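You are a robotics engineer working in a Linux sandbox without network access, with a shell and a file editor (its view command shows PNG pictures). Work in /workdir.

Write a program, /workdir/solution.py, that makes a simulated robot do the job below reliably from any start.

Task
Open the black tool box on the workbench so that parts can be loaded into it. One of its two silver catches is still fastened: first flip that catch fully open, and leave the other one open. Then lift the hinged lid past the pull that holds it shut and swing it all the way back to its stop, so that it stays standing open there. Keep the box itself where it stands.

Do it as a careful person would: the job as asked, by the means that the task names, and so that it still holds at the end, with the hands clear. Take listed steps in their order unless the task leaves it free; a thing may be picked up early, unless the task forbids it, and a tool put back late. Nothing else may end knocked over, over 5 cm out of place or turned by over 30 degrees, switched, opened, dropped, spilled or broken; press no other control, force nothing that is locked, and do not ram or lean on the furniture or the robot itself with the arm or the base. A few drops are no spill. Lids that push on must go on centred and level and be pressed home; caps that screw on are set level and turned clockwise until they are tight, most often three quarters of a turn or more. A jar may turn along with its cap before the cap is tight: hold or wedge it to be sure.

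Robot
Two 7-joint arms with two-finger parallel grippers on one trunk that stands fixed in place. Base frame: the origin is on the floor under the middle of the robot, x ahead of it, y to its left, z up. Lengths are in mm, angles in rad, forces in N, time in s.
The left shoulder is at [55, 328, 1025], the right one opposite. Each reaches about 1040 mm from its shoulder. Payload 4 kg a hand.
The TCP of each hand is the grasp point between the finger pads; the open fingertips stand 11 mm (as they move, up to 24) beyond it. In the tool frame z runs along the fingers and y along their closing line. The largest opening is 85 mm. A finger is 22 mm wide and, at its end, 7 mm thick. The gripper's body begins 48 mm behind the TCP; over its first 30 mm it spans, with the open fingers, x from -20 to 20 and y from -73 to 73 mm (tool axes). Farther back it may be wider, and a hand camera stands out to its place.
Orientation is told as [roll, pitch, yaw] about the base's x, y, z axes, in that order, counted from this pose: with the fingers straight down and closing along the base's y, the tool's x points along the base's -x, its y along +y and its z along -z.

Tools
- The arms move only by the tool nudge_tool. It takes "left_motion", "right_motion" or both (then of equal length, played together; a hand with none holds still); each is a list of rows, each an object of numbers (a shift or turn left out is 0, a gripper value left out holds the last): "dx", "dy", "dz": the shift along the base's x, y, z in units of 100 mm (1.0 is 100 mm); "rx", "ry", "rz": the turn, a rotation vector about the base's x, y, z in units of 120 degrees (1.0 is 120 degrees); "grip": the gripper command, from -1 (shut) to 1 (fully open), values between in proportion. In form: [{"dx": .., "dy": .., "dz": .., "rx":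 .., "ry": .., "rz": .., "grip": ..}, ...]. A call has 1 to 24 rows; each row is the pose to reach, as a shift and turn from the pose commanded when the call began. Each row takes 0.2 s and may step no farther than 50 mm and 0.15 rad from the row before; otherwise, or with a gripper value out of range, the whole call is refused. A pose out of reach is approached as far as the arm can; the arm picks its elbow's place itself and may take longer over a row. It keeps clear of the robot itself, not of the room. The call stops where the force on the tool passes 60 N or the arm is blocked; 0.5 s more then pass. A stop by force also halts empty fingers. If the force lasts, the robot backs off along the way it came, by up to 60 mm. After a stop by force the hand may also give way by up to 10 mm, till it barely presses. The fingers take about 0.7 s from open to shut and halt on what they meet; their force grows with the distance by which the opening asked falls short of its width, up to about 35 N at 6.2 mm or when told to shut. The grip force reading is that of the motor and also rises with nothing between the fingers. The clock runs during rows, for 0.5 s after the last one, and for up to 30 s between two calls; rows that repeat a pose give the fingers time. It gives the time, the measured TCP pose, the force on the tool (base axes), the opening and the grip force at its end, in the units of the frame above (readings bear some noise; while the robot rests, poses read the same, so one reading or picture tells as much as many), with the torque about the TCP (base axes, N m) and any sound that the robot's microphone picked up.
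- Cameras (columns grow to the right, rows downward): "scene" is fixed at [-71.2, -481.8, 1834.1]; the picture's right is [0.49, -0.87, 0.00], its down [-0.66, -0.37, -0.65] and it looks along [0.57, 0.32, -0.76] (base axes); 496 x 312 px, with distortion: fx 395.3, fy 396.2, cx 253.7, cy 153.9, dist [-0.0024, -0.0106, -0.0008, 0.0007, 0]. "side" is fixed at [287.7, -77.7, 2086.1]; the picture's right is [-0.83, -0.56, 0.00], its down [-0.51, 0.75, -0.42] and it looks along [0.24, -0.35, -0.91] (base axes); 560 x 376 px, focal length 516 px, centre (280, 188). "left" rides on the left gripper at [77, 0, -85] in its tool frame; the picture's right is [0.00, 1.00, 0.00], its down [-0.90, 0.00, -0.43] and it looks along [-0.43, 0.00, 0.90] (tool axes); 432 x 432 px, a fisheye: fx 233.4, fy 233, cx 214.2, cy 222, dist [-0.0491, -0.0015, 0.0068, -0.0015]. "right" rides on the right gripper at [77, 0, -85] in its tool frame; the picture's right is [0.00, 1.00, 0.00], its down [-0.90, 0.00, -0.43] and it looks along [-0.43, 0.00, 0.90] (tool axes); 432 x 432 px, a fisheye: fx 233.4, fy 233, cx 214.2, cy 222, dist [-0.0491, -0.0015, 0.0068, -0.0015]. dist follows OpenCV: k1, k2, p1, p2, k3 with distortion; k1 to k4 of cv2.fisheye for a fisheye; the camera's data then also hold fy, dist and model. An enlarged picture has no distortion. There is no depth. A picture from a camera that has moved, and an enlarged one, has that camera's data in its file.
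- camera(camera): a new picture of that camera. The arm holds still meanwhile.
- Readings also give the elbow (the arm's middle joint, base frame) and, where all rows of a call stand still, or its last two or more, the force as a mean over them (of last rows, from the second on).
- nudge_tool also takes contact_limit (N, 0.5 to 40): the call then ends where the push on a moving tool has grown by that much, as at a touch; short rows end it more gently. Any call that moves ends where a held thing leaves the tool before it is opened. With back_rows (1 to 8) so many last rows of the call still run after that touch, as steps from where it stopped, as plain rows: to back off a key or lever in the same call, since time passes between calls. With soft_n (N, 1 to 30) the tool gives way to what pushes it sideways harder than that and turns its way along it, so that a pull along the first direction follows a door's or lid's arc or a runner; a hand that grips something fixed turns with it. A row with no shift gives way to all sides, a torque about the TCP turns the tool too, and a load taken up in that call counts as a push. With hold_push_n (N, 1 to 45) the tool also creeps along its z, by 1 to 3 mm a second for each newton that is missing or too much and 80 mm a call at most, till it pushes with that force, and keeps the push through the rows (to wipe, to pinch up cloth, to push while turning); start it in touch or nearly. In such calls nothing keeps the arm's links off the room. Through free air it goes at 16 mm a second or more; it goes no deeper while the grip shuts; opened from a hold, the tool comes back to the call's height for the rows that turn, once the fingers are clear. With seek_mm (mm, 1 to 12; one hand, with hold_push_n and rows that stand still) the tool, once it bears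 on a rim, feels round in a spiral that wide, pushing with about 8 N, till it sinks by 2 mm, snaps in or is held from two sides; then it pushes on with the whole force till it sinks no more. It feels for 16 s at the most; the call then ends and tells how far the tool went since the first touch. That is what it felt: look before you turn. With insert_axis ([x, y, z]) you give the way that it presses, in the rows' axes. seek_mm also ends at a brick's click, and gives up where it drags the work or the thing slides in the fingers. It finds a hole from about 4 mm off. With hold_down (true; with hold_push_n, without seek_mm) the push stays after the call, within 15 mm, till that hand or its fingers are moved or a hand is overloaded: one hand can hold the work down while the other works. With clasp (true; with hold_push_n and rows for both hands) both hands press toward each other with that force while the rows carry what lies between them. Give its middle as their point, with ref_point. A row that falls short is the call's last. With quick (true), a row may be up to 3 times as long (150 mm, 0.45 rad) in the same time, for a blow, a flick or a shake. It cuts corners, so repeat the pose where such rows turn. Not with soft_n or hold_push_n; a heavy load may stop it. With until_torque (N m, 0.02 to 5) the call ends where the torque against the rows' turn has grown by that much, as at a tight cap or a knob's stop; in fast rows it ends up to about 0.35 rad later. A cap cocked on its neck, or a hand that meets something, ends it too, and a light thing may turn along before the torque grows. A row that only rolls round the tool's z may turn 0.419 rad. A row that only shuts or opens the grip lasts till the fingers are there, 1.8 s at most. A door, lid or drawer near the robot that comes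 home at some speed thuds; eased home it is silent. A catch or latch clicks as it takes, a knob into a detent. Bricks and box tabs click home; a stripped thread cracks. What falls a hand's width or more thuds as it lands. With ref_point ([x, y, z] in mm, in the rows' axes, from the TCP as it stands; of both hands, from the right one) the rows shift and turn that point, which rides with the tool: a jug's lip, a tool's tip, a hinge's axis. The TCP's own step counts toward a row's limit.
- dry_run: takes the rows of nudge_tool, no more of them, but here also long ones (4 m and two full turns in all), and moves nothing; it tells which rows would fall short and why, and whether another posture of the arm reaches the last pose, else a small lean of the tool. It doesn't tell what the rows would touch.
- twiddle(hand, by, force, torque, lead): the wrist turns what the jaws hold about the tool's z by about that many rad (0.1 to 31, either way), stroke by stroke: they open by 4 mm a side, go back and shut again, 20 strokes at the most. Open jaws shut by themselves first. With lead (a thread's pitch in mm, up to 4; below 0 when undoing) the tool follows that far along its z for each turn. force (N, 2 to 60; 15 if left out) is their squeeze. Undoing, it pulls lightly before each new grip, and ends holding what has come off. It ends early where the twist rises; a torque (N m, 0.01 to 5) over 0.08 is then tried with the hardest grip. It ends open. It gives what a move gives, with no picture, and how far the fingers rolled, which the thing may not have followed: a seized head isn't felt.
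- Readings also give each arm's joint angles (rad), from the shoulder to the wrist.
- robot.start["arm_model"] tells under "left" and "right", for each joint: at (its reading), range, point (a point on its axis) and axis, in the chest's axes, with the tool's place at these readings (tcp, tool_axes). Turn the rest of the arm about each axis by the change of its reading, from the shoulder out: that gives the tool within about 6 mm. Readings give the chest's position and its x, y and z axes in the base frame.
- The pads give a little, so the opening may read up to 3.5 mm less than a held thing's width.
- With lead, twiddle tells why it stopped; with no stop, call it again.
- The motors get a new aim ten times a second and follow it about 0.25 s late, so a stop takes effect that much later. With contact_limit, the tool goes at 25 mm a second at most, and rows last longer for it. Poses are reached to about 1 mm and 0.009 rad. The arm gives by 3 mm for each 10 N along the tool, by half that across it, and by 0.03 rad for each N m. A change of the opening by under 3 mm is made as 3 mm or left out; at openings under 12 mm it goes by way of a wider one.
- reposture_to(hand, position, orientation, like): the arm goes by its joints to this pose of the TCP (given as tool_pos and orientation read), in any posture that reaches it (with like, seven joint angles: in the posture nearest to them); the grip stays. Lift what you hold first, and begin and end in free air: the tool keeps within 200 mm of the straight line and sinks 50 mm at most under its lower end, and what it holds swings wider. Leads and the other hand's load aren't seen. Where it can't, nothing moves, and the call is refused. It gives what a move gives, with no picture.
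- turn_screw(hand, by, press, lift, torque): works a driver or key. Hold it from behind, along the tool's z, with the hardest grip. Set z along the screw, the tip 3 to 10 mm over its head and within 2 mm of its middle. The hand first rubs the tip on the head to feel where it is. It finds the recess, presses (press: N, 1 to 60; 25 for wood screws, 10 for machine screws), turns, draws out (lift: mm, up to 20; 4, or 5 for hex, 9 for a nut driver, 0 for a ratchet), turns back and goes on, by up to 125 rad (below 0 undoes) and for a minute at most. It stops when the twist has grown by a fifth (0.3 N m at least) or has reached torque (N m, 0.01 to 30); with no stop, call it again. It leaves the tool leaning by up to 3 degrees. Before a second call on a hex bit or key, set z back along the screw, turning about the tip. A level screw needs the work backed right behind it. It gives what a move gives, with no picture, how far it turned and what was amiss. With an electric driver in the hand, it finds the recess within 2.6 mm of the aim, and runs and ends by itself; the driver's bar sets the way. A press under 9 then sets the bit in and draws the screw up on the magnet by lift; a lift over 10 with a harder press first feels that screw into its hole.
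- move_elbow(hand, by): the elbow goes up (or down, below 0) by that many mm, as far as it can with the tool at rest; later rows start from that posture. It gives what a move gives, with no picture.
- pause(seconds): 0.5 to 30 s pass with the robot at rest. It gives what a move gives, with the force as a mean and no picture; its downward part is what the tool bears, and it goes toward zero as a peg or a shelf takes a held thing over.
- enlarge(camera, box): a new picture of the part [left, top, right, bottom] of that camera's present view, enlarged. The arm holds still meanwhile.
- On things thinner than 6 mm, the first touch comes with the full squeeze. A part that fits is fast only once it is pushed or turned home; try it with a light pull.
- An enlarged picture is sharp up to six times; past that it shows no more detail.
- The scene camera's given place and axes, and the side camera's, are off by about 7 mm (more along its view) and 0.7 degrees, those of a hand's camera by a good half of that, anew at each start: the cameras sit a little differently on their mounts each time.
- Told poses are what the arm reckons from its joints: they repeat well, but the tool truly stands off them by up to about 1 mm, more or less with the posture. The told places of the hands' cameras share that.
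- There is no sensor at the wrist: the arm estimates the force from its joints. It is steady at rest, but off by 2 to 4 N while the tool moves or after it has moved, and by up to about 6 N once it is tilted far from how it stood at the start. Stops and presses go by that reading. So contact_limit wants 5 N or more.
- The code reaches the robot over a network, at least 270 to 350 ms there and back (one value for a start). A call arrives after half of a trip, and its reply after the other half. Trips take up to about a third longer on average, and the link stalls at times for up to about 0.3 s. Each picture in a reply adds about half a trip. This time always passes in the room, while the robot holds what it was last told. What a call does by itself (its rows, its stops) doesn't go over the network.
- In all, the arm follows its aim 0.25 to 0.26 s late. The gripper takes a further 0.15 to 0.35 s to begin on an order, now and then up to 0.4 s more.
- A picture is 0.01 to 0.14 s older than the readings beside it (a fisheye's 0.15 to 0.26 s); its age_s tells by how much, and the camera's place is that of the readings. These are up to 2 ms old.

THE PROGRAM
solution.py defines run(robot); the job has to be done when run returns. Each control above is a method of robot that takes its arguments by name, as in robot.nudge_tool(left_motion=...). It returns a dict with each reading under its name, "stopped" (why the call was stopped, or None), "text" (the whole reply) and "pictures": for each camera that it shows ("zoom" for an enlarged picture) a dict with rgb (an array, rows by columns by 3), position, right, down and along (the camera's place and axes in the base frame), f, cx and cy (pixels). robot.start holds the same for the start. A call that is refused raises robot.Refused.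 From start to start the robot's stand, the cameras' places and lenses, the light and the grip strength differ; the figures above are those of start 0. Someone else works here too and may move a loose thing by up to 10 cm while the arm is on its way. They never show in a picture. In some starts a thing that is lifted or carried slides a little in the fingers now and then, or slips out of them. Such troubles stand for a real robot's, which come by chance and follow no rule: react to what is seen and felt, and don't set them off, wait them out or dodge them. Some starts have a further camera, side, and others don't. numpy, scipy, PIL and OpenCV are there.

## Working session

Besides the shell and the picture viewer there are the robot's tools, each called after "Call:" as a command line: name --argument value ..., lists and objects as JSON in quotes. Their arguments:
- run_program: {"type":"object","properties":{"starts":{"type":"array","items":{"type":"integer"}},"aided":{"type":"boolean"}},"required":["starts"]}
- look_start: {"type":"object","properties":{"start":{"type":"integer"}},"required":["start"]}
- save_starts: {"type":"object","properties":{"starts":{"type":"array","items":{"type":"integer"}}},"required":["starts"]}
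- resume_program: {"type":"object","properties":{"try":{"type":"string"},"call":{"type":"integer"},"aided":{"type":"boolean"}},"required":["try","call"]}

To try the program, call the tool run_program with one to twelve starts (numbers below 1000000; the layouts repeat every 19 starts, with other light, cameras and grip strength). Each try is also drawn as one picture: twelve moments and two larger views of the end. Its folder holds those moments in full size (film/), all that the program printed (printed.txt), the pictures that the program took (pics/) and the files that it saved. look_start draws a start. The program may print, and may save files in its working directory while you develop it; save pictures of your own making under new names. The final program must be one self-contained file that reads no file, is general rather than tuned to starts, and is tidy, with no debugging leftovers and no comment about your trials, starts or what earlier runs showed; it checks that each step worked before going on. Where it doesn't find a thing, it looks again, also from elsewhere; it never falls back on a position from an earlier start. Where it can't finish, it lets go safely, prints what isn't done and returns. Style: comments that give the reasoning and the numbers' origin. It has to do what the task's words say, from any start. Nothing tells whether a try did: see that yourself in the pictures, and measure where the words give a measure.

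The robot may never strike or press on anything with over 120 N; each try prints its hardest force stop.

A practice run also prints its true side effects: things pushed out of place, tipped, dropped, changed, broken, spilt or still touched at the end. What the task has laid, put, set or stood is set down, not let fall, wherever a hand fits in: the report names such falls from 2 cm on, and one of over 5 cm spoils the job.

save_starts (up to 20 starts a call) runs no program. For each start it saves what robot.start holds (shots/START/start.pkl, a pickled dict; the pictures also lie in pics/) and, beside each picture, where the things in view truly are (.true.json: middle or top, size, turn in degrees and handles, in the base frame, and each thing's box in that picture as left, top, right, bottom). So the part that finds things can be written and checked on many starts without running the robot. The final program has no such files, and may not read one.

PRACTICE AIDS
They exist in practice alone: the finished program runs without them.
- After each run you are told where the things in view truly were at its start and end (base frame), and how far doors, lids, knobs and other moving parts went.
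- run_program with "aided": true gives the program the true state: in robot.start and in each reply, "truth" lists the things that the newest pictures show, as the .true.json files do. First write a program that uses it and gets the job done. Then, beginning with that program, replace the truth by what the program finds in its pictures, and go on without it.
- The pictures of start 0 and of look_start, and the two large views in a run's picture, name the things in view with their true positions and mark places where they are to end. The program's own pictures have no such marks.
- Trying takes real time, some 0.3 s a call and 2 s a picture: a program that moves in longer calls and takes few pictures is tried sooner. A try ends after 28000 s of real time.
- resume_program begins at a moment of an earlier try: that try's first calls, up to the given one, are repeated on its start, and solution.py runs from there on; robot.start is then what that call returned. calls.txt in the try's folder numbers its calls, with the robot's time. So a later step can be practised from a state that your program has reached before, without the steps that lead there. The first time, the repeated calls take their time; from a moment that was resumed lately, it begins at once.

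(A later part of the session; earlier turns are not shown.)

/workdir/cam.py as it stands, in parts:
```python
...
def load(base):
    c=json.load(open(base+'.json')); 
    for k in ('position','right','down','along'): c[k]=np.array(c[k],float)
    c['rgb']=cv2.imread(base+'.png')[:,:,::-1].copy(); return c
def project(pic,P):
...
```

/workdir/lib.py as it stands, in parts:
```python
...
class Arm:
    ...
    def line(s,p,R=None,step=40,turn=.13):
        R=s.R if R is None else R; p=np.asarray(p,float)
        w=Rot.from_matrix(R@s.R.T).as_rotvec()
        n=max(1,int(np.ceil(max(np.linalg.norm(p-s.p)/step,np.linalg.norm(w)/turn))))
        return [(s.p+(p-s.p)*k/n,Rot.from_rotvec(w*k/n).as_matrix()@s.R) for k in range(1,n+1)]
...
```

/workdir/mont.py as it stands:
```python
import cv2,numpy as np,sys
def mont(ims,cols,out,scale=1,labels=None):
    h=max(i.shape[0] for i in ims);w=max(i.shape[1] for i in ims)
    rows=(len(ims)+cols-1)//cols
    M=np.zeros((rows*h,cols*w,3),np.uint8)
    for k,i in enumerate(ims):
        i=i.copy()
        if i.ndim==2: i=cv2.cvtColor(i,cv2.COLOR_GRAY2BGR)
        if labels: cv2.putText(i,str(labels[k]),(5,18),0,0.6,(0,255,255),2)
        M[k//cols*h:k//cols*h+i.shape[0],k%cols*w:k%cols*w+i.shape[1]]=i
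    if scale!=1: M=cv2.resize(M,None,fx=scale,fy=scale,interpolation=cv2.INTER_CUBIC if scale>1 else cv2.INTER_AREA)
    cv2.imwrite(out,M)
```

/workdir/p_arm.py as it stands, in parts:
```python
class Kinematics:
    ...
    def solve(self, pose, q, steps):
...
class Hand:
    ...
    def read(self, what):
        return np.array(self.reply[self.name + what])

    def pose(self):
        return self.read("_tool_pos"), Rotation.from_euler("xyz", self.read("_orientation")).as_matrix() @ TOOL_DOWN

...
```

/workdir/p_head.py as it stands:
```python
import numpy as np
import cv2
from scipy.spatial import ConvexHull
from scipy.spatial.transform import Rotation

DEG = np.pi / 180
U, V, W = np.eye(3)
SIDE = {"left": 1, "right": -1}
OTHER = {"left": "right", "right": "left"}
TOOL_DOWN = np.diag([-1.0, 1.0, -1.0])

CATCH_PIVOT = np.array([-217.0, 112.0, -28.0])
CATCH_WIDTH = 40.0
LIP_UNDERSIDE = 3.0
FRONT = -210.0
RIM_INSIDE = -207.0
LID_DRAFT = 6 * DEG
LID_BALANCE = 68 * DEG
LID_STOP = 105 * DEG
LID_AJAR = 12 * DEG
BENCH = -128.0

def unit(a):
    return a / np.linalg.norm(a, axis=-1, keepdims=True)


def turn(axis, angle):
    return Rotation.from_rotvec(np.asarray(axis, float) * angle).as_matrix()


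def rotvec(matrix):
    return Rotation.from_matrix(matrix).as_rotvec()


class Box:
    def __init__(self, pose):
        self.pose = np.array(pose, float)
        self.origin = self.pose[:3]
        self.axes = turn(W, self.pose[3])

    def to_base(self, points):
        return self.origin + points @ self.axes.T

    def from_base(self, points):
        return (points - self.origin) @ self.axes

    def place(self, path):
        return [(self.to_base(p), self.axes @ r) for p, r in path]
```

View /workdir/v/a.png

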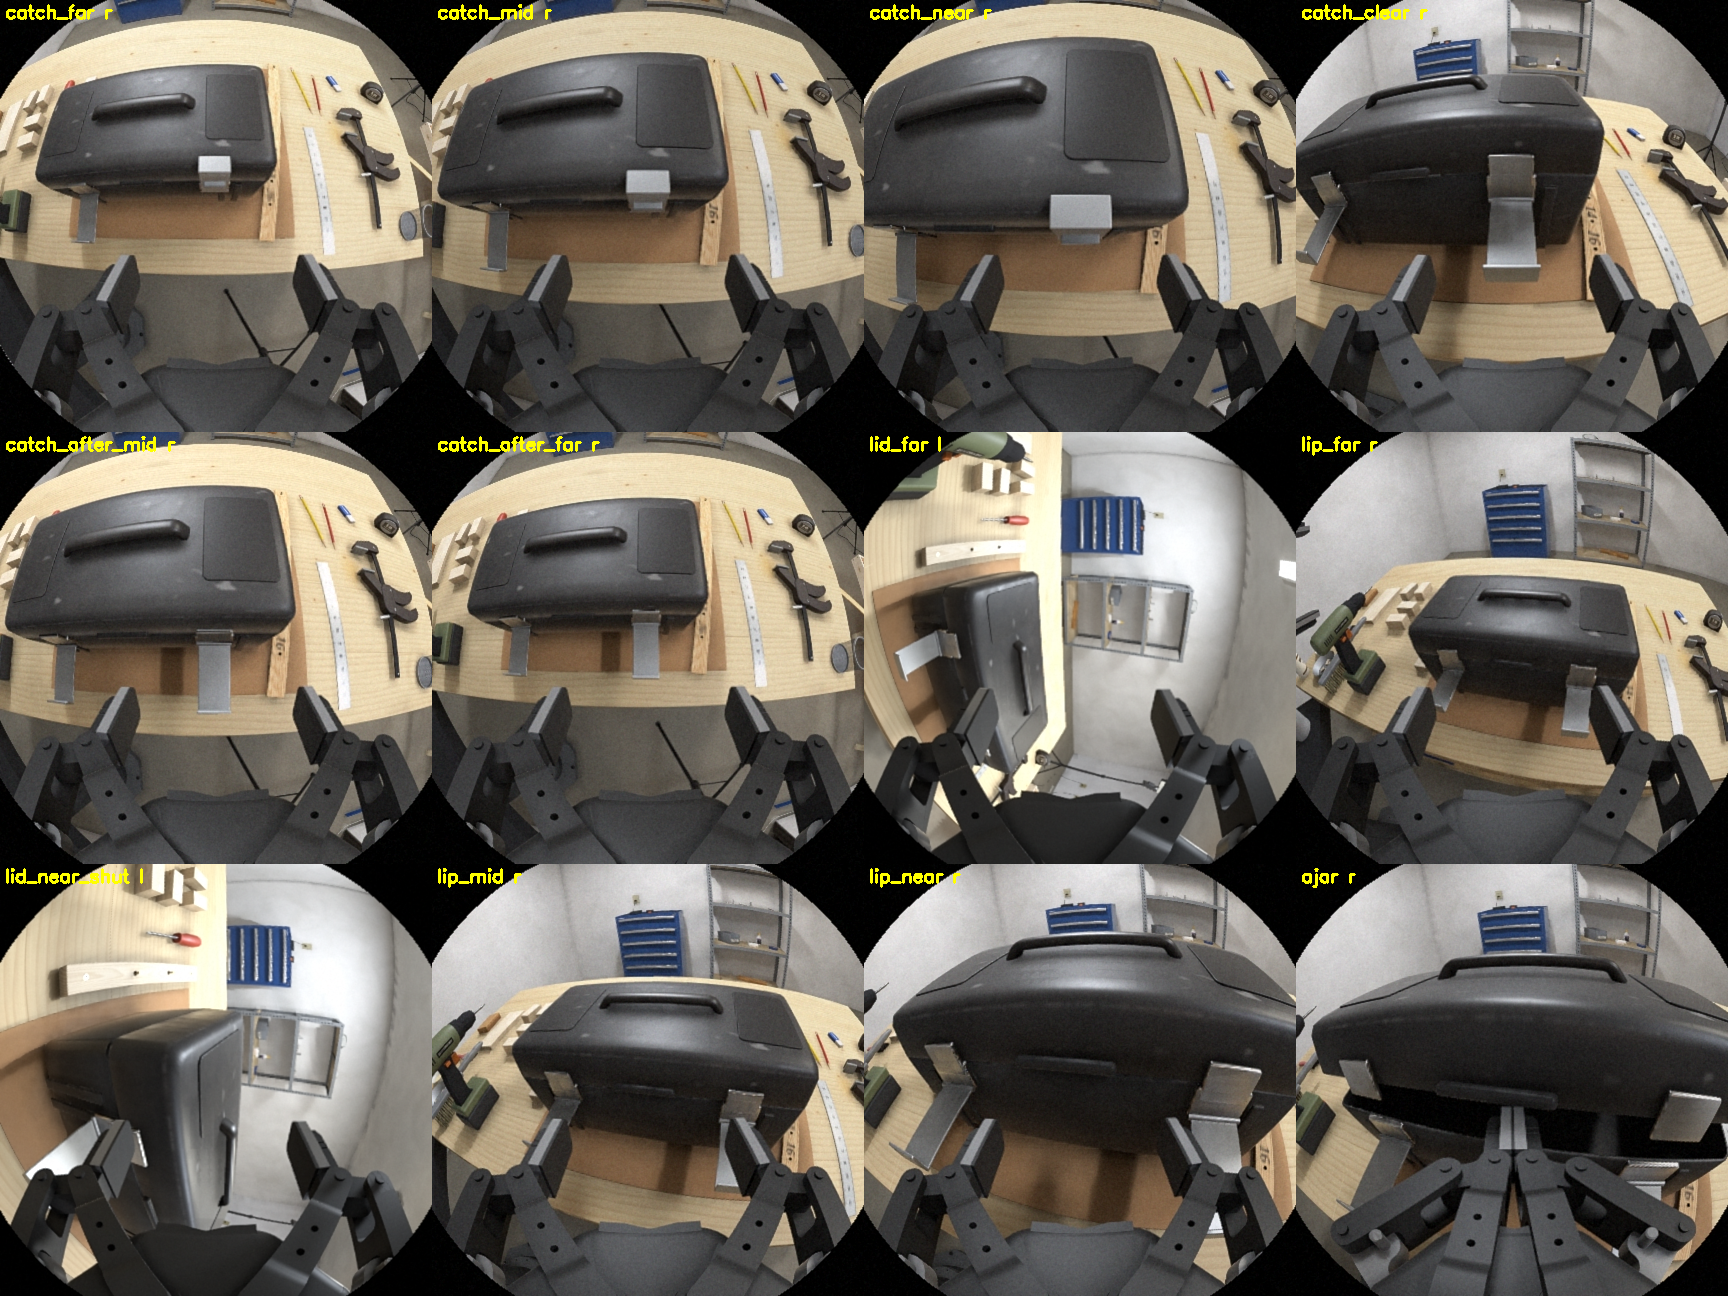

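View /workdir/v/b.png

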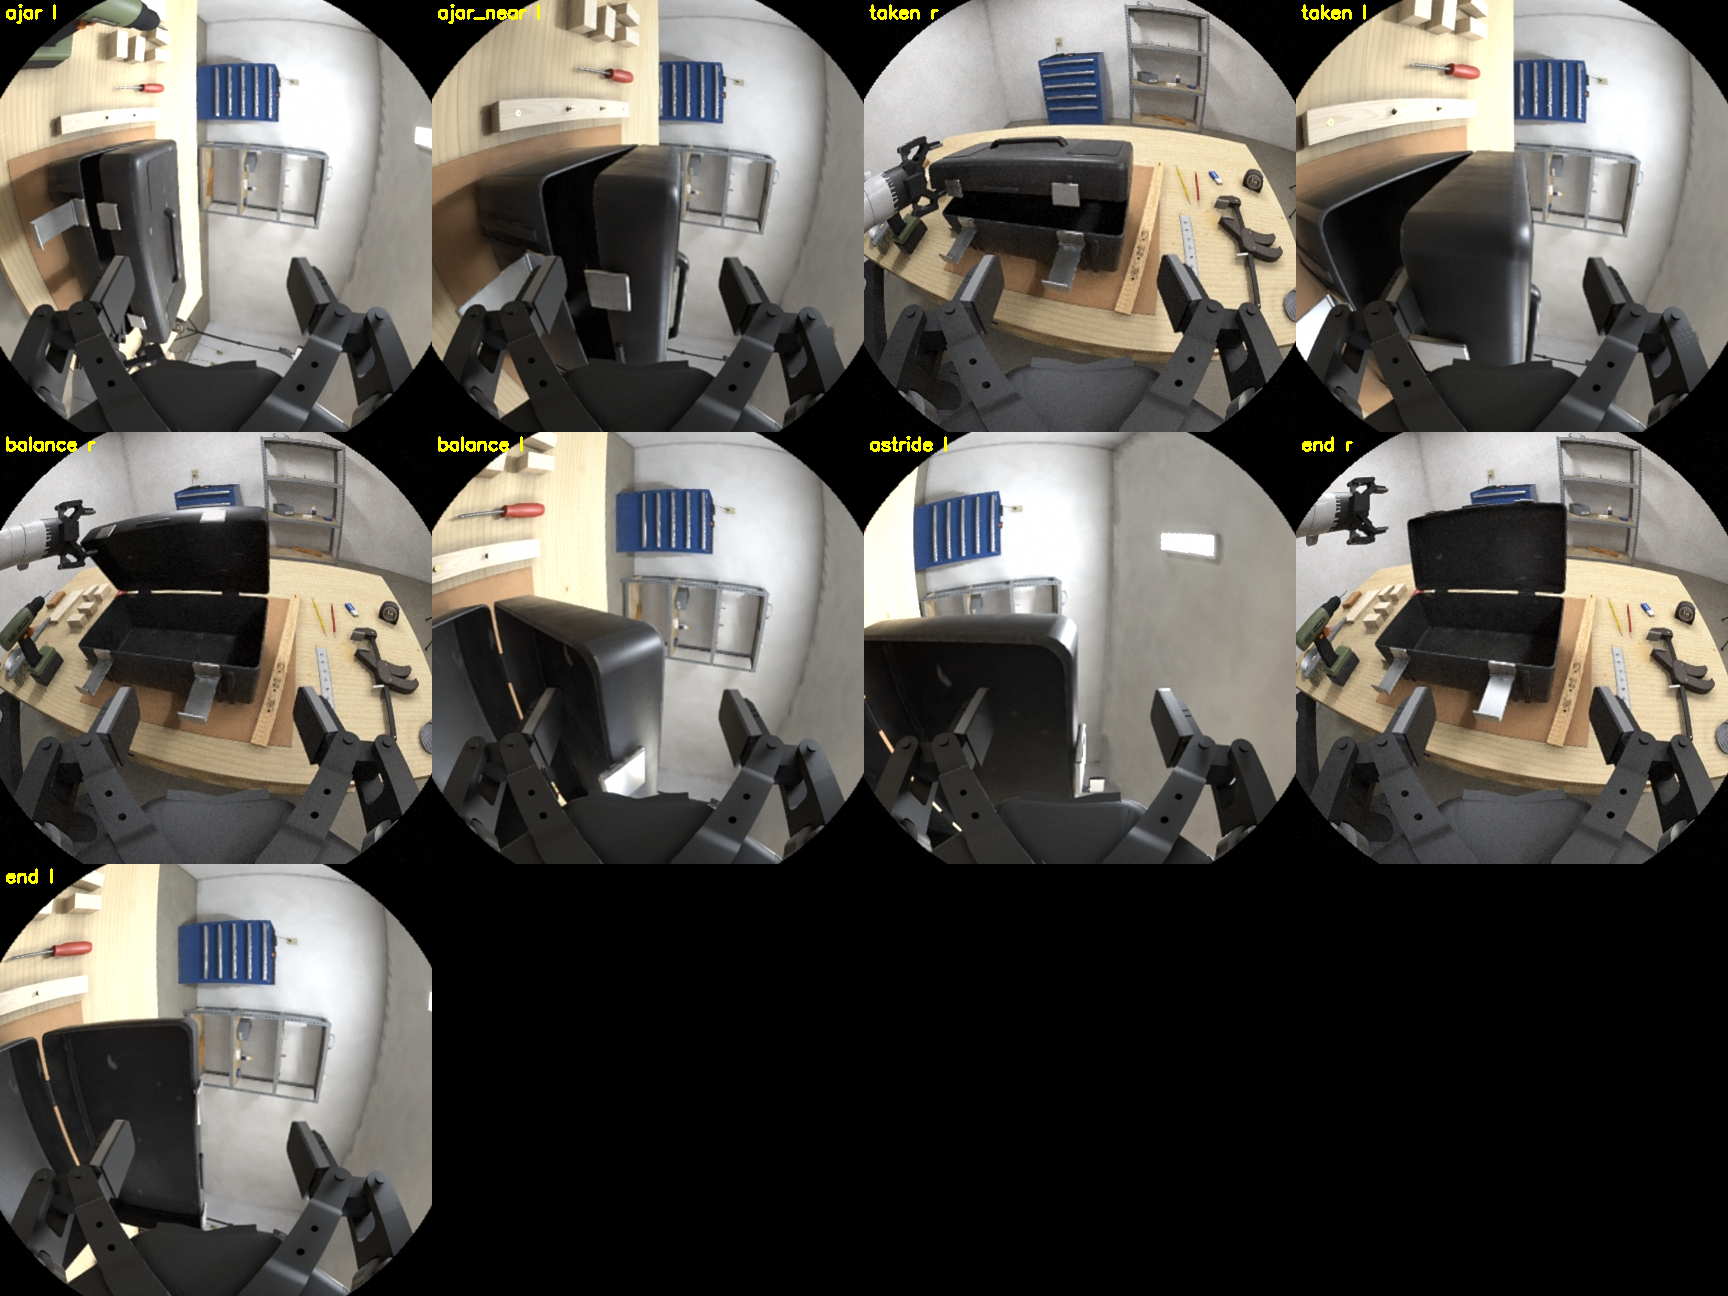

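```bash
cd /workdir && cat > f1.py <<'E'
exec(open('p_head.py').read())
import pickle
from cam import project
from mont import mont
CAM=np.array([77,0,-85.]); CA=np.array([[0,1,0],[-.9,0,-.43],[-.43,0,.9]])
ims=[]
for s in (0,1,2,3,4,5):
    st=pickle.load(open(f'shots/{s}/start.pkl','rb'))
    h='right'
    pic=st['pictures'][h]; p=np.array(st[h+'_tool_pos']); R=Rotation.from_euler('xyz',st[h+'_orientation']).as_matrix()@TOOL_DOWN
    print(s,(pic['position']-p)@R,pic['along']@R,pic['right']@R,pic['f'],pic['cx'],pic['cy'],st[h+'_finger_gap'])
    S=4
    im=cv2.resize(pic['rgb'][:,:,::-1],None,fx=S,fy=S,interpolation=cv2.INTER_CUBIC)
    im=(255*(im/255.)**.7).astype(np.uint8)
    for sg in (-1,1):
        c=np.array([[x,sg*y,z] for x in (-11,11) for y in (42.5,49.5) for z in (11,-26)])
        uv=(project(pic,p+c@R.T)+.5)*S-.5
        for i in range(8):
            for j in range(i):
                if bin(i^j).count('1')==1: cv2.line(im,tuple(uv[i].round().astype(int)),tuple(uv[j].round().astype(int)),(0,255,0),1)
    ims.append(np.hstack([im[230*S:350*S,70*S:170*S],im[230*S:350*S,265*S:365*S]]))
mont(ims,2,'v/a.png')
E
python3 f1.py
```

```text
0 [ 76.5   0.8 -85.6] [-4.290e-01 -1.000e-04  9.033e-01] [2.e-04 1.e+00 2.e-04] 233.4 214.2 222.0 85.1
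1 [ 77.36929109   1.02508754 -85.34355273] [-0.43130688 -0.00146348  0.90223807] [-6.98599868e-04  1.00000000e+00  1.29860267e-03] 233.4 214.2 222.0 85.3
2 [ 76.33958312  -0.90399439 -85.49532644] [-0.42921358  0.0015024   0.90319038] [ 0.0011044   1.0000036  -0.00109559] 233.4 214.2 222.0 85.0
3 [ 77.501845    0.8449981 -85.3      ] [-4.29600141e-01  3.59200427e-04  9.03000000e-01] [1.39999987e-03 9.99999200e-01 3.00000000e-04] 233.4 214.2 222.0 85.2
4 [ 76.43004691  -0.5        -85.0530301 ] [-0.42969494  0.0013      0.9029612 ] [-0.0013042  1.        -0.0020974] 233.4 214.2 222.0 85.1
5 [ 76.3984472   0.8527985 -85.4      ] [-4.30599139e-01 -8.61199426e-04  9.02500000e-01] [-1.00002467e-04  1.00000180e+00  8.00000000e-04] 233.4 214.2 222.0 85.1
```

View /workdir/v/a.png

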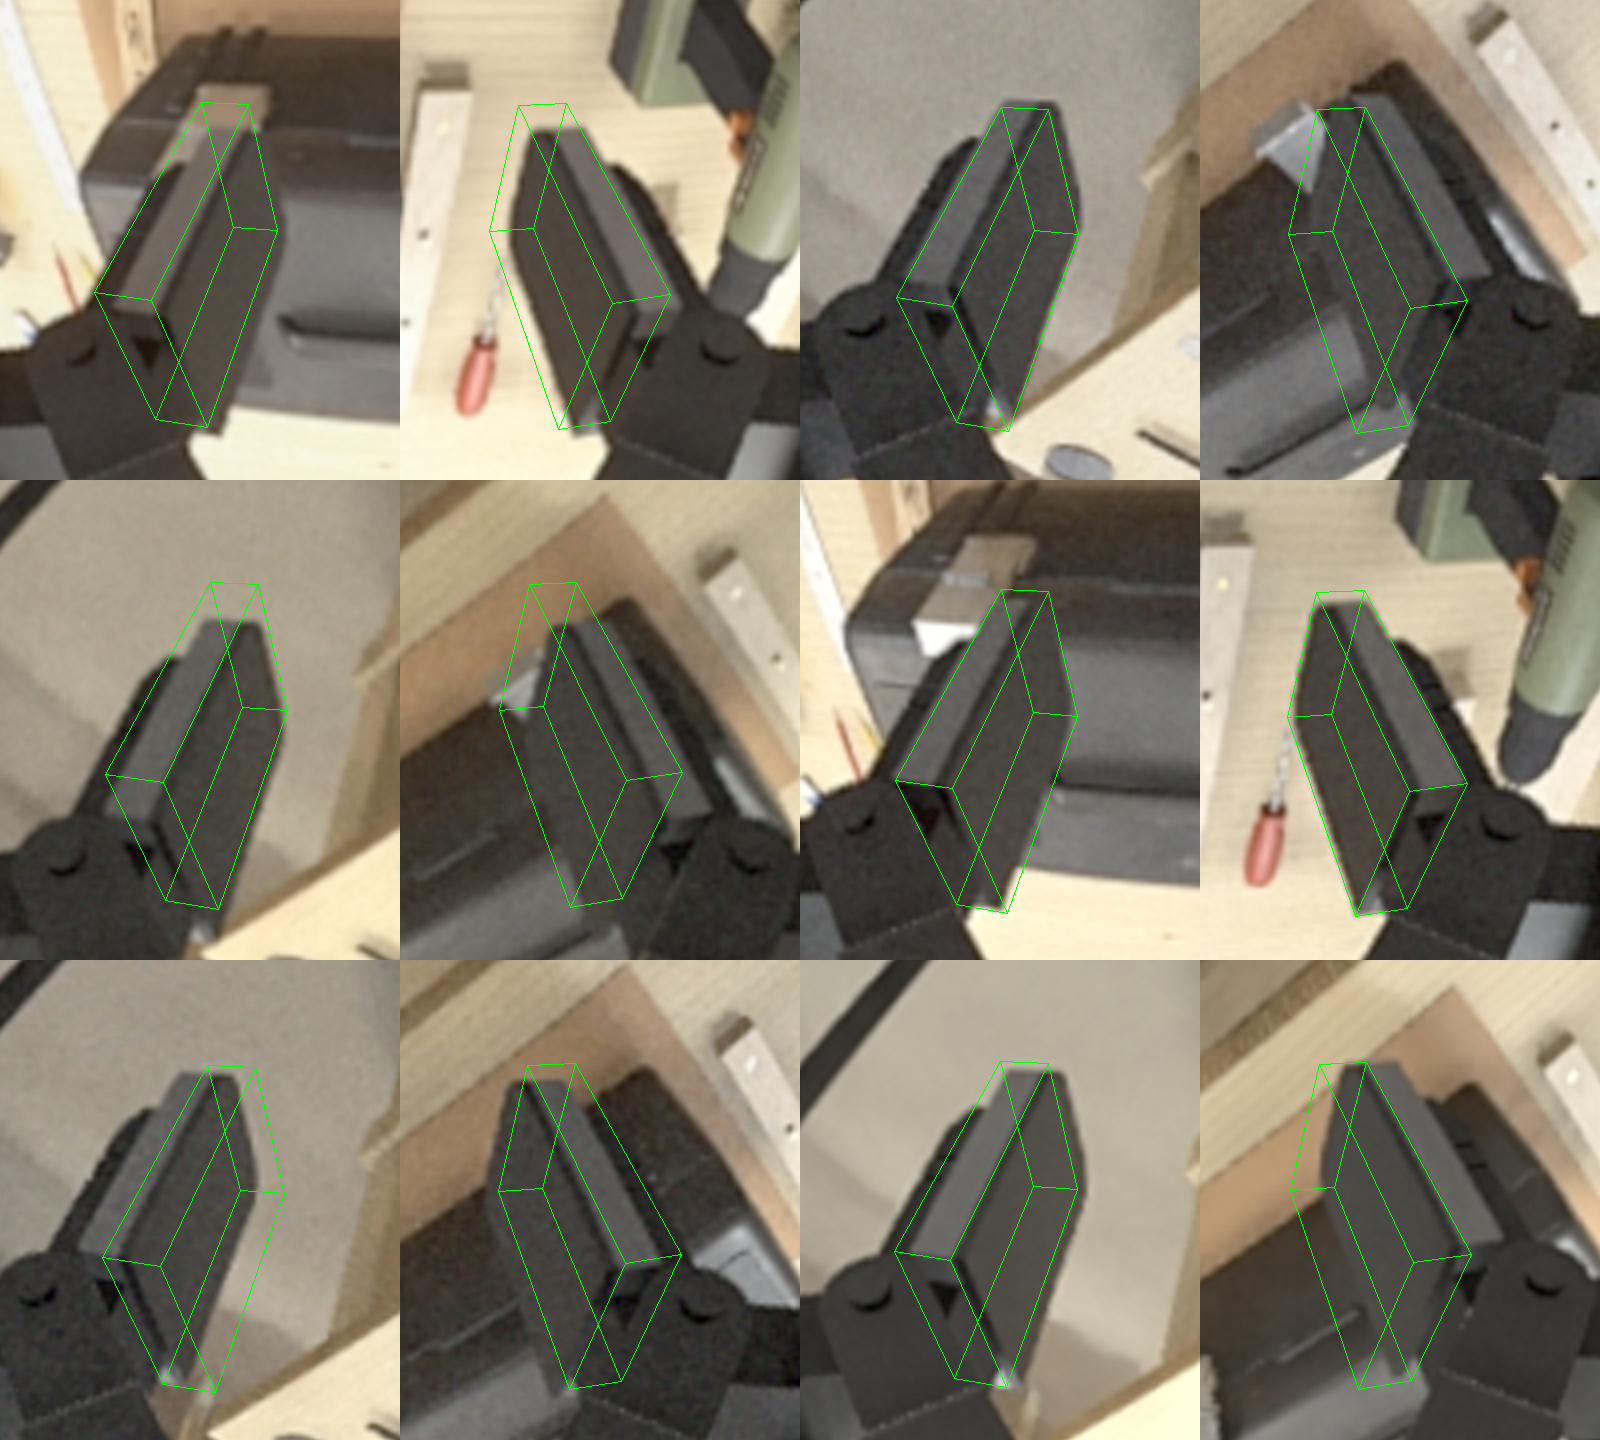

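```bash
cd /workdir && cat > p_eye.py <<'E'


def block(*spans):
    return np.stack(np.meshgrid(*spans, indexing="ij"), -1).reshape(-1, len(spans)).astype(float)


def shell(height, draft, rounding, half_depth=104.0, half_length=200.0, corner=20.0, middle=-106.0):
    levels = [(0.0, 0.0)]
    for a in np.linspace(draft, np.pi / 2, 5):
        w = abs(height) - rounding * (1 - np.sin(a))
        levels.append((np.sign(height) * w, (abs(height) - rounding) * np.tan(draft) + rounding * (1 - np.cos(a))))
    around = (np.arange(24) + 0.5) * np.pi / 12
    rays = np.column_stack([np.cos(around), np.sin(around)])
    rings = []
    for w, inset in levels:
        radius = max(corner - inset, 2.0)
        ring = np.sign(rays) * (np.array([half_depth, half_length]) - inset - radius) + radius * rays
        rings.append(np.column_stack([ring + [middle, 0], np.full(24, w)]))
    return np.vstack(rings)


BODY = shell(-125.0, 5 * DEG, 8.0)
LID = shell(57.0, 6 * DEG, 15.0)
PADS = [block((-11, 11), (42.5 * s, 49.5 * s), (-26, 11)) for s in (1, -1)]
GRIPPER = [block((-14, 14), (39 * s, 58 * s), (-30, 14)) for s in (1, -1)] + [block((-22, 22), (-80, 80), (-70, -24))]
CAMERA_PLACE = np.array([77.0, 0.0, -85.0])
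CAMERA_AXES = turn(V, -np.arctan2(0.43, 0.903)) @ np.column_stack([V, -U, W])


class Outline:
    def __init__(self, solid, eye, spacing=0.015):
        cloud = np.vstack([solid, eye])
        hull = ConvexHull(cloud)
        cone = (hull.simplices == len(solid)).any(1)
        self.planes = hull.equations[cone]
        a, b = cloud[np.sort(hull.simplices[cone], 1)[:, :2].T]
        lengths = np.linalg.norm(unit(a - eye) - unit(b - eye), axis=1) + 1e-9
        ends = np.cumsum(lengths)
        steps = np.arange(spacing / 2, ends[-1], spacing)
        i = np.searchsorted(ends, steps)
        self.points = b[i] + (a[i] - b[i]) * ((ends[i] - steps) / lengths[i])[:, None]
        self.normals = self.planes[i, :3]

    def covers(self, points, margin=0.0):
        return (points @ self.planes[:, :3].T + self.planes[:, 3]).max(-1) < margin


class View:
    def __init__(self, picture):
        self.eye = np.array(picture["position"], float)
        self.axes = np.column_stack([picture[k] for k in ("right", "down", "along")])
        self.focal = np.array([picture["f"], picture.get("fy", picture["f"])])
        self.centre = np.array([picture["cx"], picture["cy"]])
        self.fisheye = picture.get("model") == "fisheye"
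        self.dist = np.array(picture.get("dist", np.zeros(5)), float)
        self.rgb = cv2.GaussianBlur(picture["rgb"].astype(np.float32), (0, 0), 0.6)
        self.light = 2 * self.rgb.max(2) - self.rgb.min(2)
        self.screens = []

    def project(self, points):
        x, y, z = np.moveaxis((points - self.eye) @ self.axes, -1, 0)
        k, r = self.dist, np.hypot(x, y) + 1e-9
        t = np.arctan2(r, z)
        if self.fisheye:
            scale = t * np.polyval([*k[::-1], 1], t * t) / r
        else:
            z = np.maximum(z, 1.0)
            scale = np.polyval([k[4], k[1], k[0], 1], np.minimum((r / z) ** 2, 1.0)) / z
        pixels = np.stack([x * scale, y * scale], -1) * self.focal + self.centre
        inside = (pixels > 1).all(-1) & (pixels < np.array(self.light.shape[::-1]) - 2).all(-1) & (t < 1.08)
        return pixels, inside

    def sample(self, image, points):
        pixels, inside = self.project(points)
        return cv2.remap(image, pixels.astype(np.float32), None, cv2.INTER_LINEAR), inside

    def open_to(self, points):
        free = self.project(points)[1]
        for screen in self.screens:
            free &= ~screen.covers(points)
        return free

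    def edges(self, points, normals, reach):
        pixel = np.linalg.norm(points - self.eye, axis=1) / self.focal[0]
        steps = np.arange(-reach - 2.5, reach + 2.6, 0.5)
        light, inside = self.sample(self.light, points[:, None] + (pixel[:, None] * normals)[:, None] * steps[:, None])
        inner, outer = light[:, :-8], light[:, 8:]
        rise = light[:, 6:-2] - light[:, 2:-6]
        contrast = (outer - inner) / (outer + inner + 40)
        peak = (rise[:, 1:-1] >= rise[:, :-2]) & (rise[:, 1:-1] > rise[:, 2:]) & inside[:, 9:-1] & inside[:, 1:-9]
        merit = peak * contrast[:, 1:-1] * (1 - 0.4 * (steps[5:-5] / reach) ** 2)
        rows, i = np.arange(len(points)), merit.argmax(1) + 1
        before, at, after = (rise[rows, i + d] for d in (-1, 0, 1))
        offset = steps[i + 4] + 0.25 * (before - after) / np.minimum(before - 2 * at + after, -1e-6)
        found = merit.max(1) > 0.07
        return np.where(found, offset, np.inf), pixel


def robust_step(slopes, offsets, scale, pull, spread):
    found = np.isfinite(offsets)
    slopes, offsets = slopes[found], offsets[found]
    step = np.zeros(len(spread))
    for width in (2 * scale, 1.4 * scale, scale, scale):
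        weights = 1 / (1 + ((offsets - slopes @ step) / width) ** 2) ** 2 / (4 * scale ** 2)
        normal = slopes.T @ (weights[:, None] * slopes) + np.diag(spread ** -2.0)
        step = np.linalg.solve(normal, slopes.T @ (weights * offsets) + pull / spread ** 2)
    return step, np.sqrt(np.diag(np.linalg.inv(normal)))


class Mount:
    def __init__(self):
        self.error = np.zeros(6)
        self.views = []

    def place(self, view, pose):
        view.eye = pose[0] + pose[1] @ (CAMERA_PLACE + self.error[:3])
        view.axes = pose[1] @ turn(self.error[3:], 1) @ CAMERA_AXES

    def learn(self, picture):
        self.views.append(View(picture))
        spread = np.r_[[3.0] * 3, [0.25 * DEG] * 3]
        self.error = np.zeros(6)
        for reach in (16, 8, 4, 3):
            slopes, offsets = [], []
            for view in self.views:
                self.place(view, (np.zeros(3), np.eye(3)))
                for pad in PADS:
                    line = Outline(pad, view.eye, 0.008)
                    x, y, z = line.points.T
                    bare = (z > 10.9) | ((np.abs(y) < 42.6) & (z > -20))
                    points, normals = line.points[bare], line.normals[bare]
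                    offset, pixel = view.edges(points, normals, reach)
                    slopes.append(-np.hstack([normals, np.cross(points - view.eye, normals)]) / pixel[:, None])
                    offsets.append(offset)
            slopes, offsets = np.vstack(slopes), np.concatenate(offsets)
            step, self.doubt = robust_step(slopes, offsets, reach / 4, -self.error, spread)
            self.error += step
        self.res = offsets - slopes @ step
        self.share = np.mean(np.abs(self.res) < 1)
E
cat > f2.py <<'E'
exec(open('p_head.py').read()+open('p_eye.py').read())
import pickle
np.set_printoptions(precision=2,suppress=True,linewidth=200)
print(CAMERA_AXES.T)
E=[]
for s in range(19):
    st=pickle.load(open(f'shots/{s}/start.pkl','rb'))
    for h in SIDE:
        m=Mount(); m.learn(st['pictures'][h])
        p=np.array(st[h+'_tool_pos']); R=Rotation.from_euler('xyz',st[h+'_orientation']).as_matrix()@TOOL_DOWN
        print(s,h,m.error[:3],m.error[3:]/DEG,m.doubt[:3],round(m.share,2),(st['pictures'][h]['position']-p)@R-CAMERA_PLACE); E.append(m.error)
print(np.mean(E,0),np.std(E,0))
for s in range(3):
    D=pickle.load(open(f'runs/008_start{s}/dump.pkl','rb'))
    for h in SIDE:
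        M=Mount()
        for d in D:
            if d['cam']==h and d['tag'] not in('ajar',):
                m=Mount(); m.learn(d['reply']['pictures'][h]); M.learn(d['reply']['pictures'][h])
                print(s,h,d['tag'].ljust(16),m.error[:3],m.error[3:]/DEG,round(m.share,2),'   ',M.error[:3],M.error[3:]/DEG)
E
python3 f2.py
```

```text
[[ 0.    1.    0.  ]
 [-0.9   0.   -0.43]
 [-0.43  0.    0.9 ]]
0 left [-3.46  0.79 -0.55] [-0.07 -0.04  0.02] [0.44 0.57 0.57] 0.74 [0.13 0.1  1.25]
0 right [ 0.17 -1.15  0.58] [ 0.02 -0.01  0.01] [0.44 0.58 0.63] 0.71 [-0.5  0.8 -0.6]
1 left [-2.86  2.35  0.15] [ 0.02 -0.02 -0.06] [0.43 0.56 0.51] 0.82 [ 0.37 -0.27  1.25]
1 right [-3.6  -1.04 -0.37] [-0.06 -0.04  0.08] [0.45 0.57 0.52] 0.66 [ 0.37  1.03 -0.34]
2 left [-3.55 -3.   -2.55] [ 0.05 -0.06  0.01] [0.44 0.57 0.53] 0.83 [-0.03 -0.1   1.39]
2 right [-1.08 -2.22  5.18] [ 0.13  0.03 -0.07] [0.47 0.56 0.52] 0.64 [-0.66 -0.9  -0.5 ]
3 left [ 2.78 -2.98  2.51] [-0.02  0.05  0.07] [0.44 0.57 0.53] 0.81 [-0.1 -0.2  1.2]
3 right [-0.4   1.07  0.2 ] [ 0.03 -0.01 -0.02] [0.45 0.57 0.56] 0.72 [ 0.5   0.84 -0.3 ]
4 left [ 0.92 -1.28 -0.07] [0.   0.01 0.02] [1.54 0.93 1.95] 0.49 [-0.3   0.15  0.9 ]
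4 right [-0.82  3.12  2.61] [ 0.    0.02 -0.1 ] [0.55 0.58 0.56] 0.51 [-0.57 -0.5  -0.05]
5 left [-0.04  3.47  7.6 ] [-0.13  0.06  0.03] [0.4  0.55 0.53] 0.78 [0.1  0.29 1.5 ]
5 right [-1.9  -1.78  1.07] [ 0.1  -0.01 -0.07] [0.5  0.58 0.52] 0.64 [-0.6   0.85 -0.4 ]
6 left [-3.96  0.03  4.78] [-0.14 -0.    0.1 ] [0.41 0.55 0.51] 0.8 [-0.17  0.21  1.35]
6 right [-0.94  2.01 -1.83] [-0.07 -0.03  0.03] [0.45 0.58 0.54] 0.78 [-0.7   0.09 -0.2 ]
7 left [-0.47  0.69 -2.55] [ 0.03 -0.03 -0.02] [0.45 0.58 0.55] 0.82 [-0.2   0.15  1.3 ]
7 right [0.72 0.75 1.88] [-0.01  0.03 -0.01] [0.82 0.63 0.64] 0.45 [-0.8  0.1 -0.1]
8 left [ 2.29 -0.21  5.19] [ 0.16  0.07 -0.12] [0.43 0.57 0.56] 0.79 [-0.2   0.35  1.5 ]
8 right [-2.06  0.37 -0.17] [ 0.01 -0.03 -0.04] [0.51 0.58 0.58] 0.57 [-1.    0.05 -0.1 ]
9 left [-1.61  4.97 -2.69] [-0.11 -0.04 -0.04] [0.45 0.58 0.68] 0.7 [-0.4  0.3  1.2]
9 right [ 3.87 -5.36 -0.36] [ 0.16  0.03 -0.04] [0.62 0.6  0.62] 0.58 [-1.4 -0.3 -0.1]
10 left [-2.19 -0.39  0.08] [-0.01 -0.03  0.01] [0.45 0.58 1.97] 0.36 [-0.12 -0.23  1.18]
10 right [ 0.52 -0.65  2.77] [ 0.1   0.03 -0.12] [0.52 0.59 0.53] 0.63 [ 0.97 -0.2  -0.34]
11 left [-2.93 -0.18  1.14] [-0.01 -0.03  0.01] [0.42 0.56 0.5 ] 0.82 [0.1  0.27 1.3 ]
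11 right [-0.   1.5  0.2] [-0.   -0.01 -0.05] [0.48 0.58 0.55] 0.61 [-0.77  0.6  -0.35]
12 left [3.01 0.   0.65] [-0.15  0.04  0.11] [0.46 0.59 0.66] 0.72 [-0.5  0.   0.9]
12 right [-0.72 -1.57 -0.12] [ 0.01 -0.01  0.02] [1.74 1.02 2.29] 0.24 [ 0.2  -0.65 -0.3 ]
13 left [-1.43 -5.3   6.45] [0.06 0.04 0.09] [0.43 0.56 0.62] 0.65 [-0.6 -0.2  1.2]
13 right [0.78 0.65 3.43] [-0.09  0.03  0.04] [0.52 0.57 0.56] 0.56 [-0.3  -0.85 -0.5 ]
14 left [ 1.12  0.61 -0.04] [ 0.04  0.01 -0.05] [0.44 0.58 0.53] 0.82 [-0.37 -0.02  1.15]
14 right [ 2.69  0.35 -1.16] [ 0.04  0.01 -0.06] [0.57 0.6  0.54] 0.62 [-0.6 -1.  -0.3]
15 left [ 1.98 -0.33 -1.48] [ 0.02  0.   -0.02] [0.45 0.58 0.78] 0.65 [-0.07  0.05  0.95]
15 right [-1.52  1.36 -1.86] [-0.05 -0.03 -0.  ] [0.52 0.58 0.52] 0.62 [-1.07  0.1  -0.55]
16 left [ 3.44  1.97 -4.43] [-0.01 -0.02 -0.04] [0.46 0.59 0.57] 0.83 [-0.3 -0.2  1.2]
16 right [-2.26  2.52  8.38] [ 0.04  0.06 -0.13] [0.51 0.58 0.46] 0.45 [ 0.6 -0.4  0. ]
17 left [ 1.35 -1.19 -3.33] [ 0.01 -0.01  0.02] [0.45 0.58 0.54] 0.84 [-0.27  0.03  1.05]
17 right [1.5  4.26 3.  ] [-0.16  0.04  0.02] [0.6  0.58 0.56] 0.56 [-0.6  0.6 -0.1]
18 left [-2.81  1.69 -3.29] [-0.05 -0.06  0.01] [0.44 0.57 0.53] 0.81 [-0.07  0.63  1.14]
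18 right [ 0.73  0.38 -1.32] [ 0.04 -0.01 -0.08] [0.54 0.59 0.61] 0.54 [-0.9 -0.1  0. ]
[-0.34  0.17  0.78 -0.    0.   -0.  ] [2.12 2.21 3.02 0.   0.   0.  ]
0 left lip_far          [-3.38  0.76 -0.78] [-0.07 -0.05  0.02] 0.81     [-3.38  0.76 -0.78] [-0.07 -0.05  0.02]
0 left lip_mid          [-3.34  0.8  -0.36] [-0.12 -0.04  0.08] 0.74     [-3.37  0.75 -0.58] [-0.14 -0.06  0.06]
0 left lip_near         [-3.18  0.67 -1.26] [-0.01 -0.03  0.  ] 0.61     [-3.33  0.72 -0.62] [-0.16 -0.06  0.08]
0 left taken            [-3.4   0.79 -0.66] [-0.08 -0.05  0.03] 0.81     [-3.35  0.7  -0.62] [-0.17 -0.07  0.07]
0 left balance          [-3.4   0.79 -0.64] [-0.08 -0.05  0.03] 0.81     [-3.35  0.66 -0.63] [-0.18 -0.07  0.06]
0 left end              [-3.38  0.8  -0.65] [-0.08 -0.05  0.03] 0.81     [-3.34  0.64 -0.62] [-0.19 -0.09  0.05]
0 right catch_far        [ 1.53 -1.74 -0.79] [0.02 0.   0.04] 0.6     [ 1.53 -1.74 -0.79] [0.02 0.   0.04]
0 right catch_mid        [ 1.74 -1.84  1.76] [0.01 0.03 0.03] 0.56     [ 0.59 -1.23  0.47] [-0.    0.    0.07]
0 right catch_near       [ 0.12 -1.11  0.41] [ 0.05 -0.01 -0.01] 0.71     [ 0.37 -1.12  0.58] [ 0.03 -0.    0.05]
0 right catch_clear      [ 0.14 -1.13  0.39] [ 0.06 -0.   -0.02] 0.81     [ 0.23 -1.07  0.54] [0.09 0.   0.  ]
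0 right catch_after_mid  [ 1.82 -1.87  1.71] [-0.01  0.03  0.04] 0.6     [ 0.25 -1.06  0.5 ] [ 0.09 -0.01  0.  ]
0 right catch_after_far  [ 1.83 -1.86 -1.1 ] [0.03 0.01 0.01] 0.59     [ 0.33 -1.05  0.54] [0.07 0.   0.04]
0 right lid_far          [-0.04 -1.17  0.36] [-0.02 -0.    0.03] 0.71     [ 0.23 -1.04  0.56] [0.09 0.01 0.01]
0 right lid_near_shut    [ 0.21 -1.03  0.17] [ 0.   -0.    0.02] 0.6     [ 0.2  -1.03  0.54] [ 0.1  -0.   -0.01]
0 right ajar_near        [ 0.18 -1.05  0.21] [ 0.01 -0.    0.01] 0.61     [ 0.19 -1.04  0.55] [ 0.11 -0.01 -0.03]
0 right taken            [-1.25 -1.63  1.99] [0.03 0.   0.  ] 0.49     [ 0.15 -1.03  0.58] [ 0.11 -0.01 -0.03]
0 right balance          [ 0.07 -1.12  0.57] [ 0.06 -0.01 -0.03] 0.71     [ 0.16 -1.06  0.59] [ 0.11 -0.02 -0.04]
0 right astride          [ 0.11 -1.13  0.23] [0.01 0.   0.  ] 0.61     [ 0.17 -1.06  0.57] [ 0.11 -0.03 -0.04]
0 right end              [-0.01 -1.08  0.52] [ 0.02 -0.    0.01] 0.65     [ 0.16 -1.03  0.59] [ 0.11 -0.03 -0.03]
1 left lid_far          [-1.69  2.04  0.36] [-0.06 -0.01  0.03] 0.58     [-1.69  2.04  0.36] [-0.06 -0.01  0.03]
1 left lid_near_shut    [ 1.59  0.45 -2.28] [-0.03 -0.01  0.02] 0.48     [-2.51  2.3   0.05] [ 0.01 -0.04 -0.05]
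1 left ajar_near        [ 0.74  0.85 -1.13] [-0.03 -0.    0.  ] 0.36     [ 1.24  0.75 -3.12] [-0.13 -0.01  0.15]
1 left taken            [ 0.14  1.11 -2.48] [-0.02 -0.03  0.01] 0.46     [ 1.    0.87 -3.21] [-0.09 -0.03  0.13]
1 left balance          [-0.72  1.55  1.14] [-0.04  0.    0.01] 0.42     [-1.34  2.05  0.1 ] [-0.22 -0.02  0.25]
1 left astride          [ 0.94  0.77 -0.18] [-0.01  0.   -0.01] 0.35     [-0.93  1.82 -1.08] [-0.11 -0.05  0.16]
1 left end              [ 1.04  0.73 -1.88] [-0.02 -0.01  0.  ] 0.37     [ 0.43  1.12 -3.13] [ 0.04 -0.04  0.03]
1 right catch_far        [-3.59 -1.17 -0.09] [-0.07 -0.04  0.08] 0.76     [-3.59 -1.17 -0.09] [-0.07 -0.04  0.08]
1 right catch_mid        [-3.7  -1.11 -0.2 ] [-0.04 -0.05  0.07] 0.77     [-3.64 -1.13 -0.16] [-0.07 -0.05  0.1 ]
1 right catch_near       [-3.73 -1.14 -0.11] [-0.06 -0.05  0.08] 0.84     [-3.67 -1.12 -0.14] [-0.09 -0.06  0.12]
1 right catch_clear      [-3.84 -1.15 -0.04] [-0.05 -0.05  0.06] 0.79     [-3.69 -1.13 -0.1 ] [-0.09 -0.08  0.12]
1 right catch_after_mid  [-3.77 -1.11 -0.07] [-0.03 -0.05  0.06] 0.78     [-3.68 -1.1  -0.08] [-0.09 -0.09  0.13]
1 right catch_after_far  [-3.63 -1.18 -0.05] [-0.06 -0.04  0.08] 0.73     [-3.67 -1.12 -0.05] [-0.1  -0.1   0.13]
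1 right lip_far          [-3.77 -1.11 -0.21] [-0.06 -0.04  0.09] 0.76     [-3.66 -1.09 -0.06] [-0.11 -0.11  0.15]
1 right lip_mid          [-3.74 -1.13 -0.19] [-0.06 -0.05  0.09] 0.83     [-3.66 -1.08 -0.05] [-0.11 -0.11  0.16]
1 right lip_near         [-3.76 -1.19 -0.09] [-0.02 -0.04  0.02] 0.68     [-3.65 -1.13 -0.03] [-0.12 -0.12  0.14]
1 right taken            [-3.85 -1.17 -0.09] [-0.05 -0.05  0.07] 0.8     [-3.66 -1.11 -0.02] [-0.12 -0.13  0.15]
1 right balance          [-3.84 -1.15 -0.03] [-0.05 -0.05  0.07] 0.81     [-3.66 -1.11  0.  ] [-0.11 -0.13  0.15]
1 right end              [-3.87 -1.15 -0.02] [-0.05 -0.05  0.07] 0.8     [-3.65 -1.14  0.03] [-0.12 -0.14  0.14]
2 left lid_far          [-3.5  -3.08 -2.68] [ 0.06 -0.06 -0.01] 0.74     [-3.5  -3.08 -2.68] [ 0.06 -0.06 -0.01]
2 left lid_near_shut    [-3.57 -3.04 -2.52] [ 0.05 -0.06  0.01] 0.63     [-3.57 -3.08 -2.69] [ 0.07 -0.06 -0.04]
2 left ajar_near        [-0.89 -4.36 -2.89] [ 0.   -0.03  0.08] 0.4     [-3.56 -3.09 -2.66] [ 0.07 -0.05 -0.03]
2 left taken            [-3.18 -3.18 -2.63] [ 0.   -0.05  0.07] 0.46     [-3.55 -3.1  -2.66] [ 0.06 -0.05 -0.03]
2 left balance          [-1.63 -3.98 -1.66] [-0.   -0.03  0.08] 0.37     [-3.56 -3.1  -2.68] [ 0.06 -0.04 -0.03]
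2 left astride          [-3.93 -2.83 -2.06] [-0.   -0.05  0.06] 0.41     [-3.55 -3.13 -2.68] [ 0.04 -0.04 -0.03]
2 left end              [-3.74 -2.83 -2.01] [-0.   -0.05  0.06] 0.42     [-3.56 -3.13 -2.71] [ 0.04 -0.04 -0.03]
2 right catch_far        [-0.97 -2.27  5.17] [ 0.14  0.03 -0.07] 0.8     [-0.97 -2.27  5.17] [ 0.14  0.03 -0.07]
2 right catch_mid        [-1.11 -2.23  5.16] [ 0.14  0.02 -0.07] 0.8     [-1.03 -2.25  5.28] [ 0.2   0.01 -0.11]
2 right catch_near       [-1.06 -2.25  4.99] [ 0.16  0.03 -0.08] 0.79     [-1.03 -2.25  5.28] [ 0.24  0.   -0.14]
2 right catch_clear      [-0.94 -2.33  4.96] [ 0.13  0.02 -0.06] 0.78     [-0.98 -2.27  5.23] [ 0.25 -0.01 -0.16]
2 right catch_after_mid  [-0.98 -2.27  4.93] [ 0.13  0.02 -0.06] 0.82     [-0.96 -2.28  5.24] [ 0.25 -0.03 -0.16]
2 right catch_after_far  [-0.92 -2.23  4.95] [ 0.15  0.03 -0.06] 0.82     [-0.93 -2.25  5.25] [ 0.26 -0.04 -0.16]
2 right lip_far          [-0.94 -2.17  0.69] [ 0.02 -0.01  0.04] 0.48     [-0.92 -2.25  5.24] [ 0.28 -0.05 -0.18]
2 right lip_mid          [-0.98 -2.31  4.82] [ 0.15  0.03 -0.08] 0.83     [-0.91 -2.29  5.24] [ 0.27 -0.06 -0.19]
2 right lip_near         [-0.98 -2.25  4.69] [ 0.11  0.02 -0.04] 0.8     [-0.88 -2.28  5.24] [ 0.27 -0.07 -0.18]
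2 right taken            [-1.19 -2.3   5.33] [ 0.14  0.02 -0.07] 0.76     [-0.9  -2.3   5.28] [ 0.27 -0.08 -0.19]
2 right balance          [-1.2  -2.28  5.31] [ 0.14  0.02 -0.07] 0.75     [-0.91 -2.3   5.32] [ 0.27 -0.08 -0.19]
2 right end              [-1.22 -2.29  5.28] [ 0.14  0.02 -0.07] 0.76     [-0.92 -2.31  5.34] [ 0.27 -0.09 -0.19]
```

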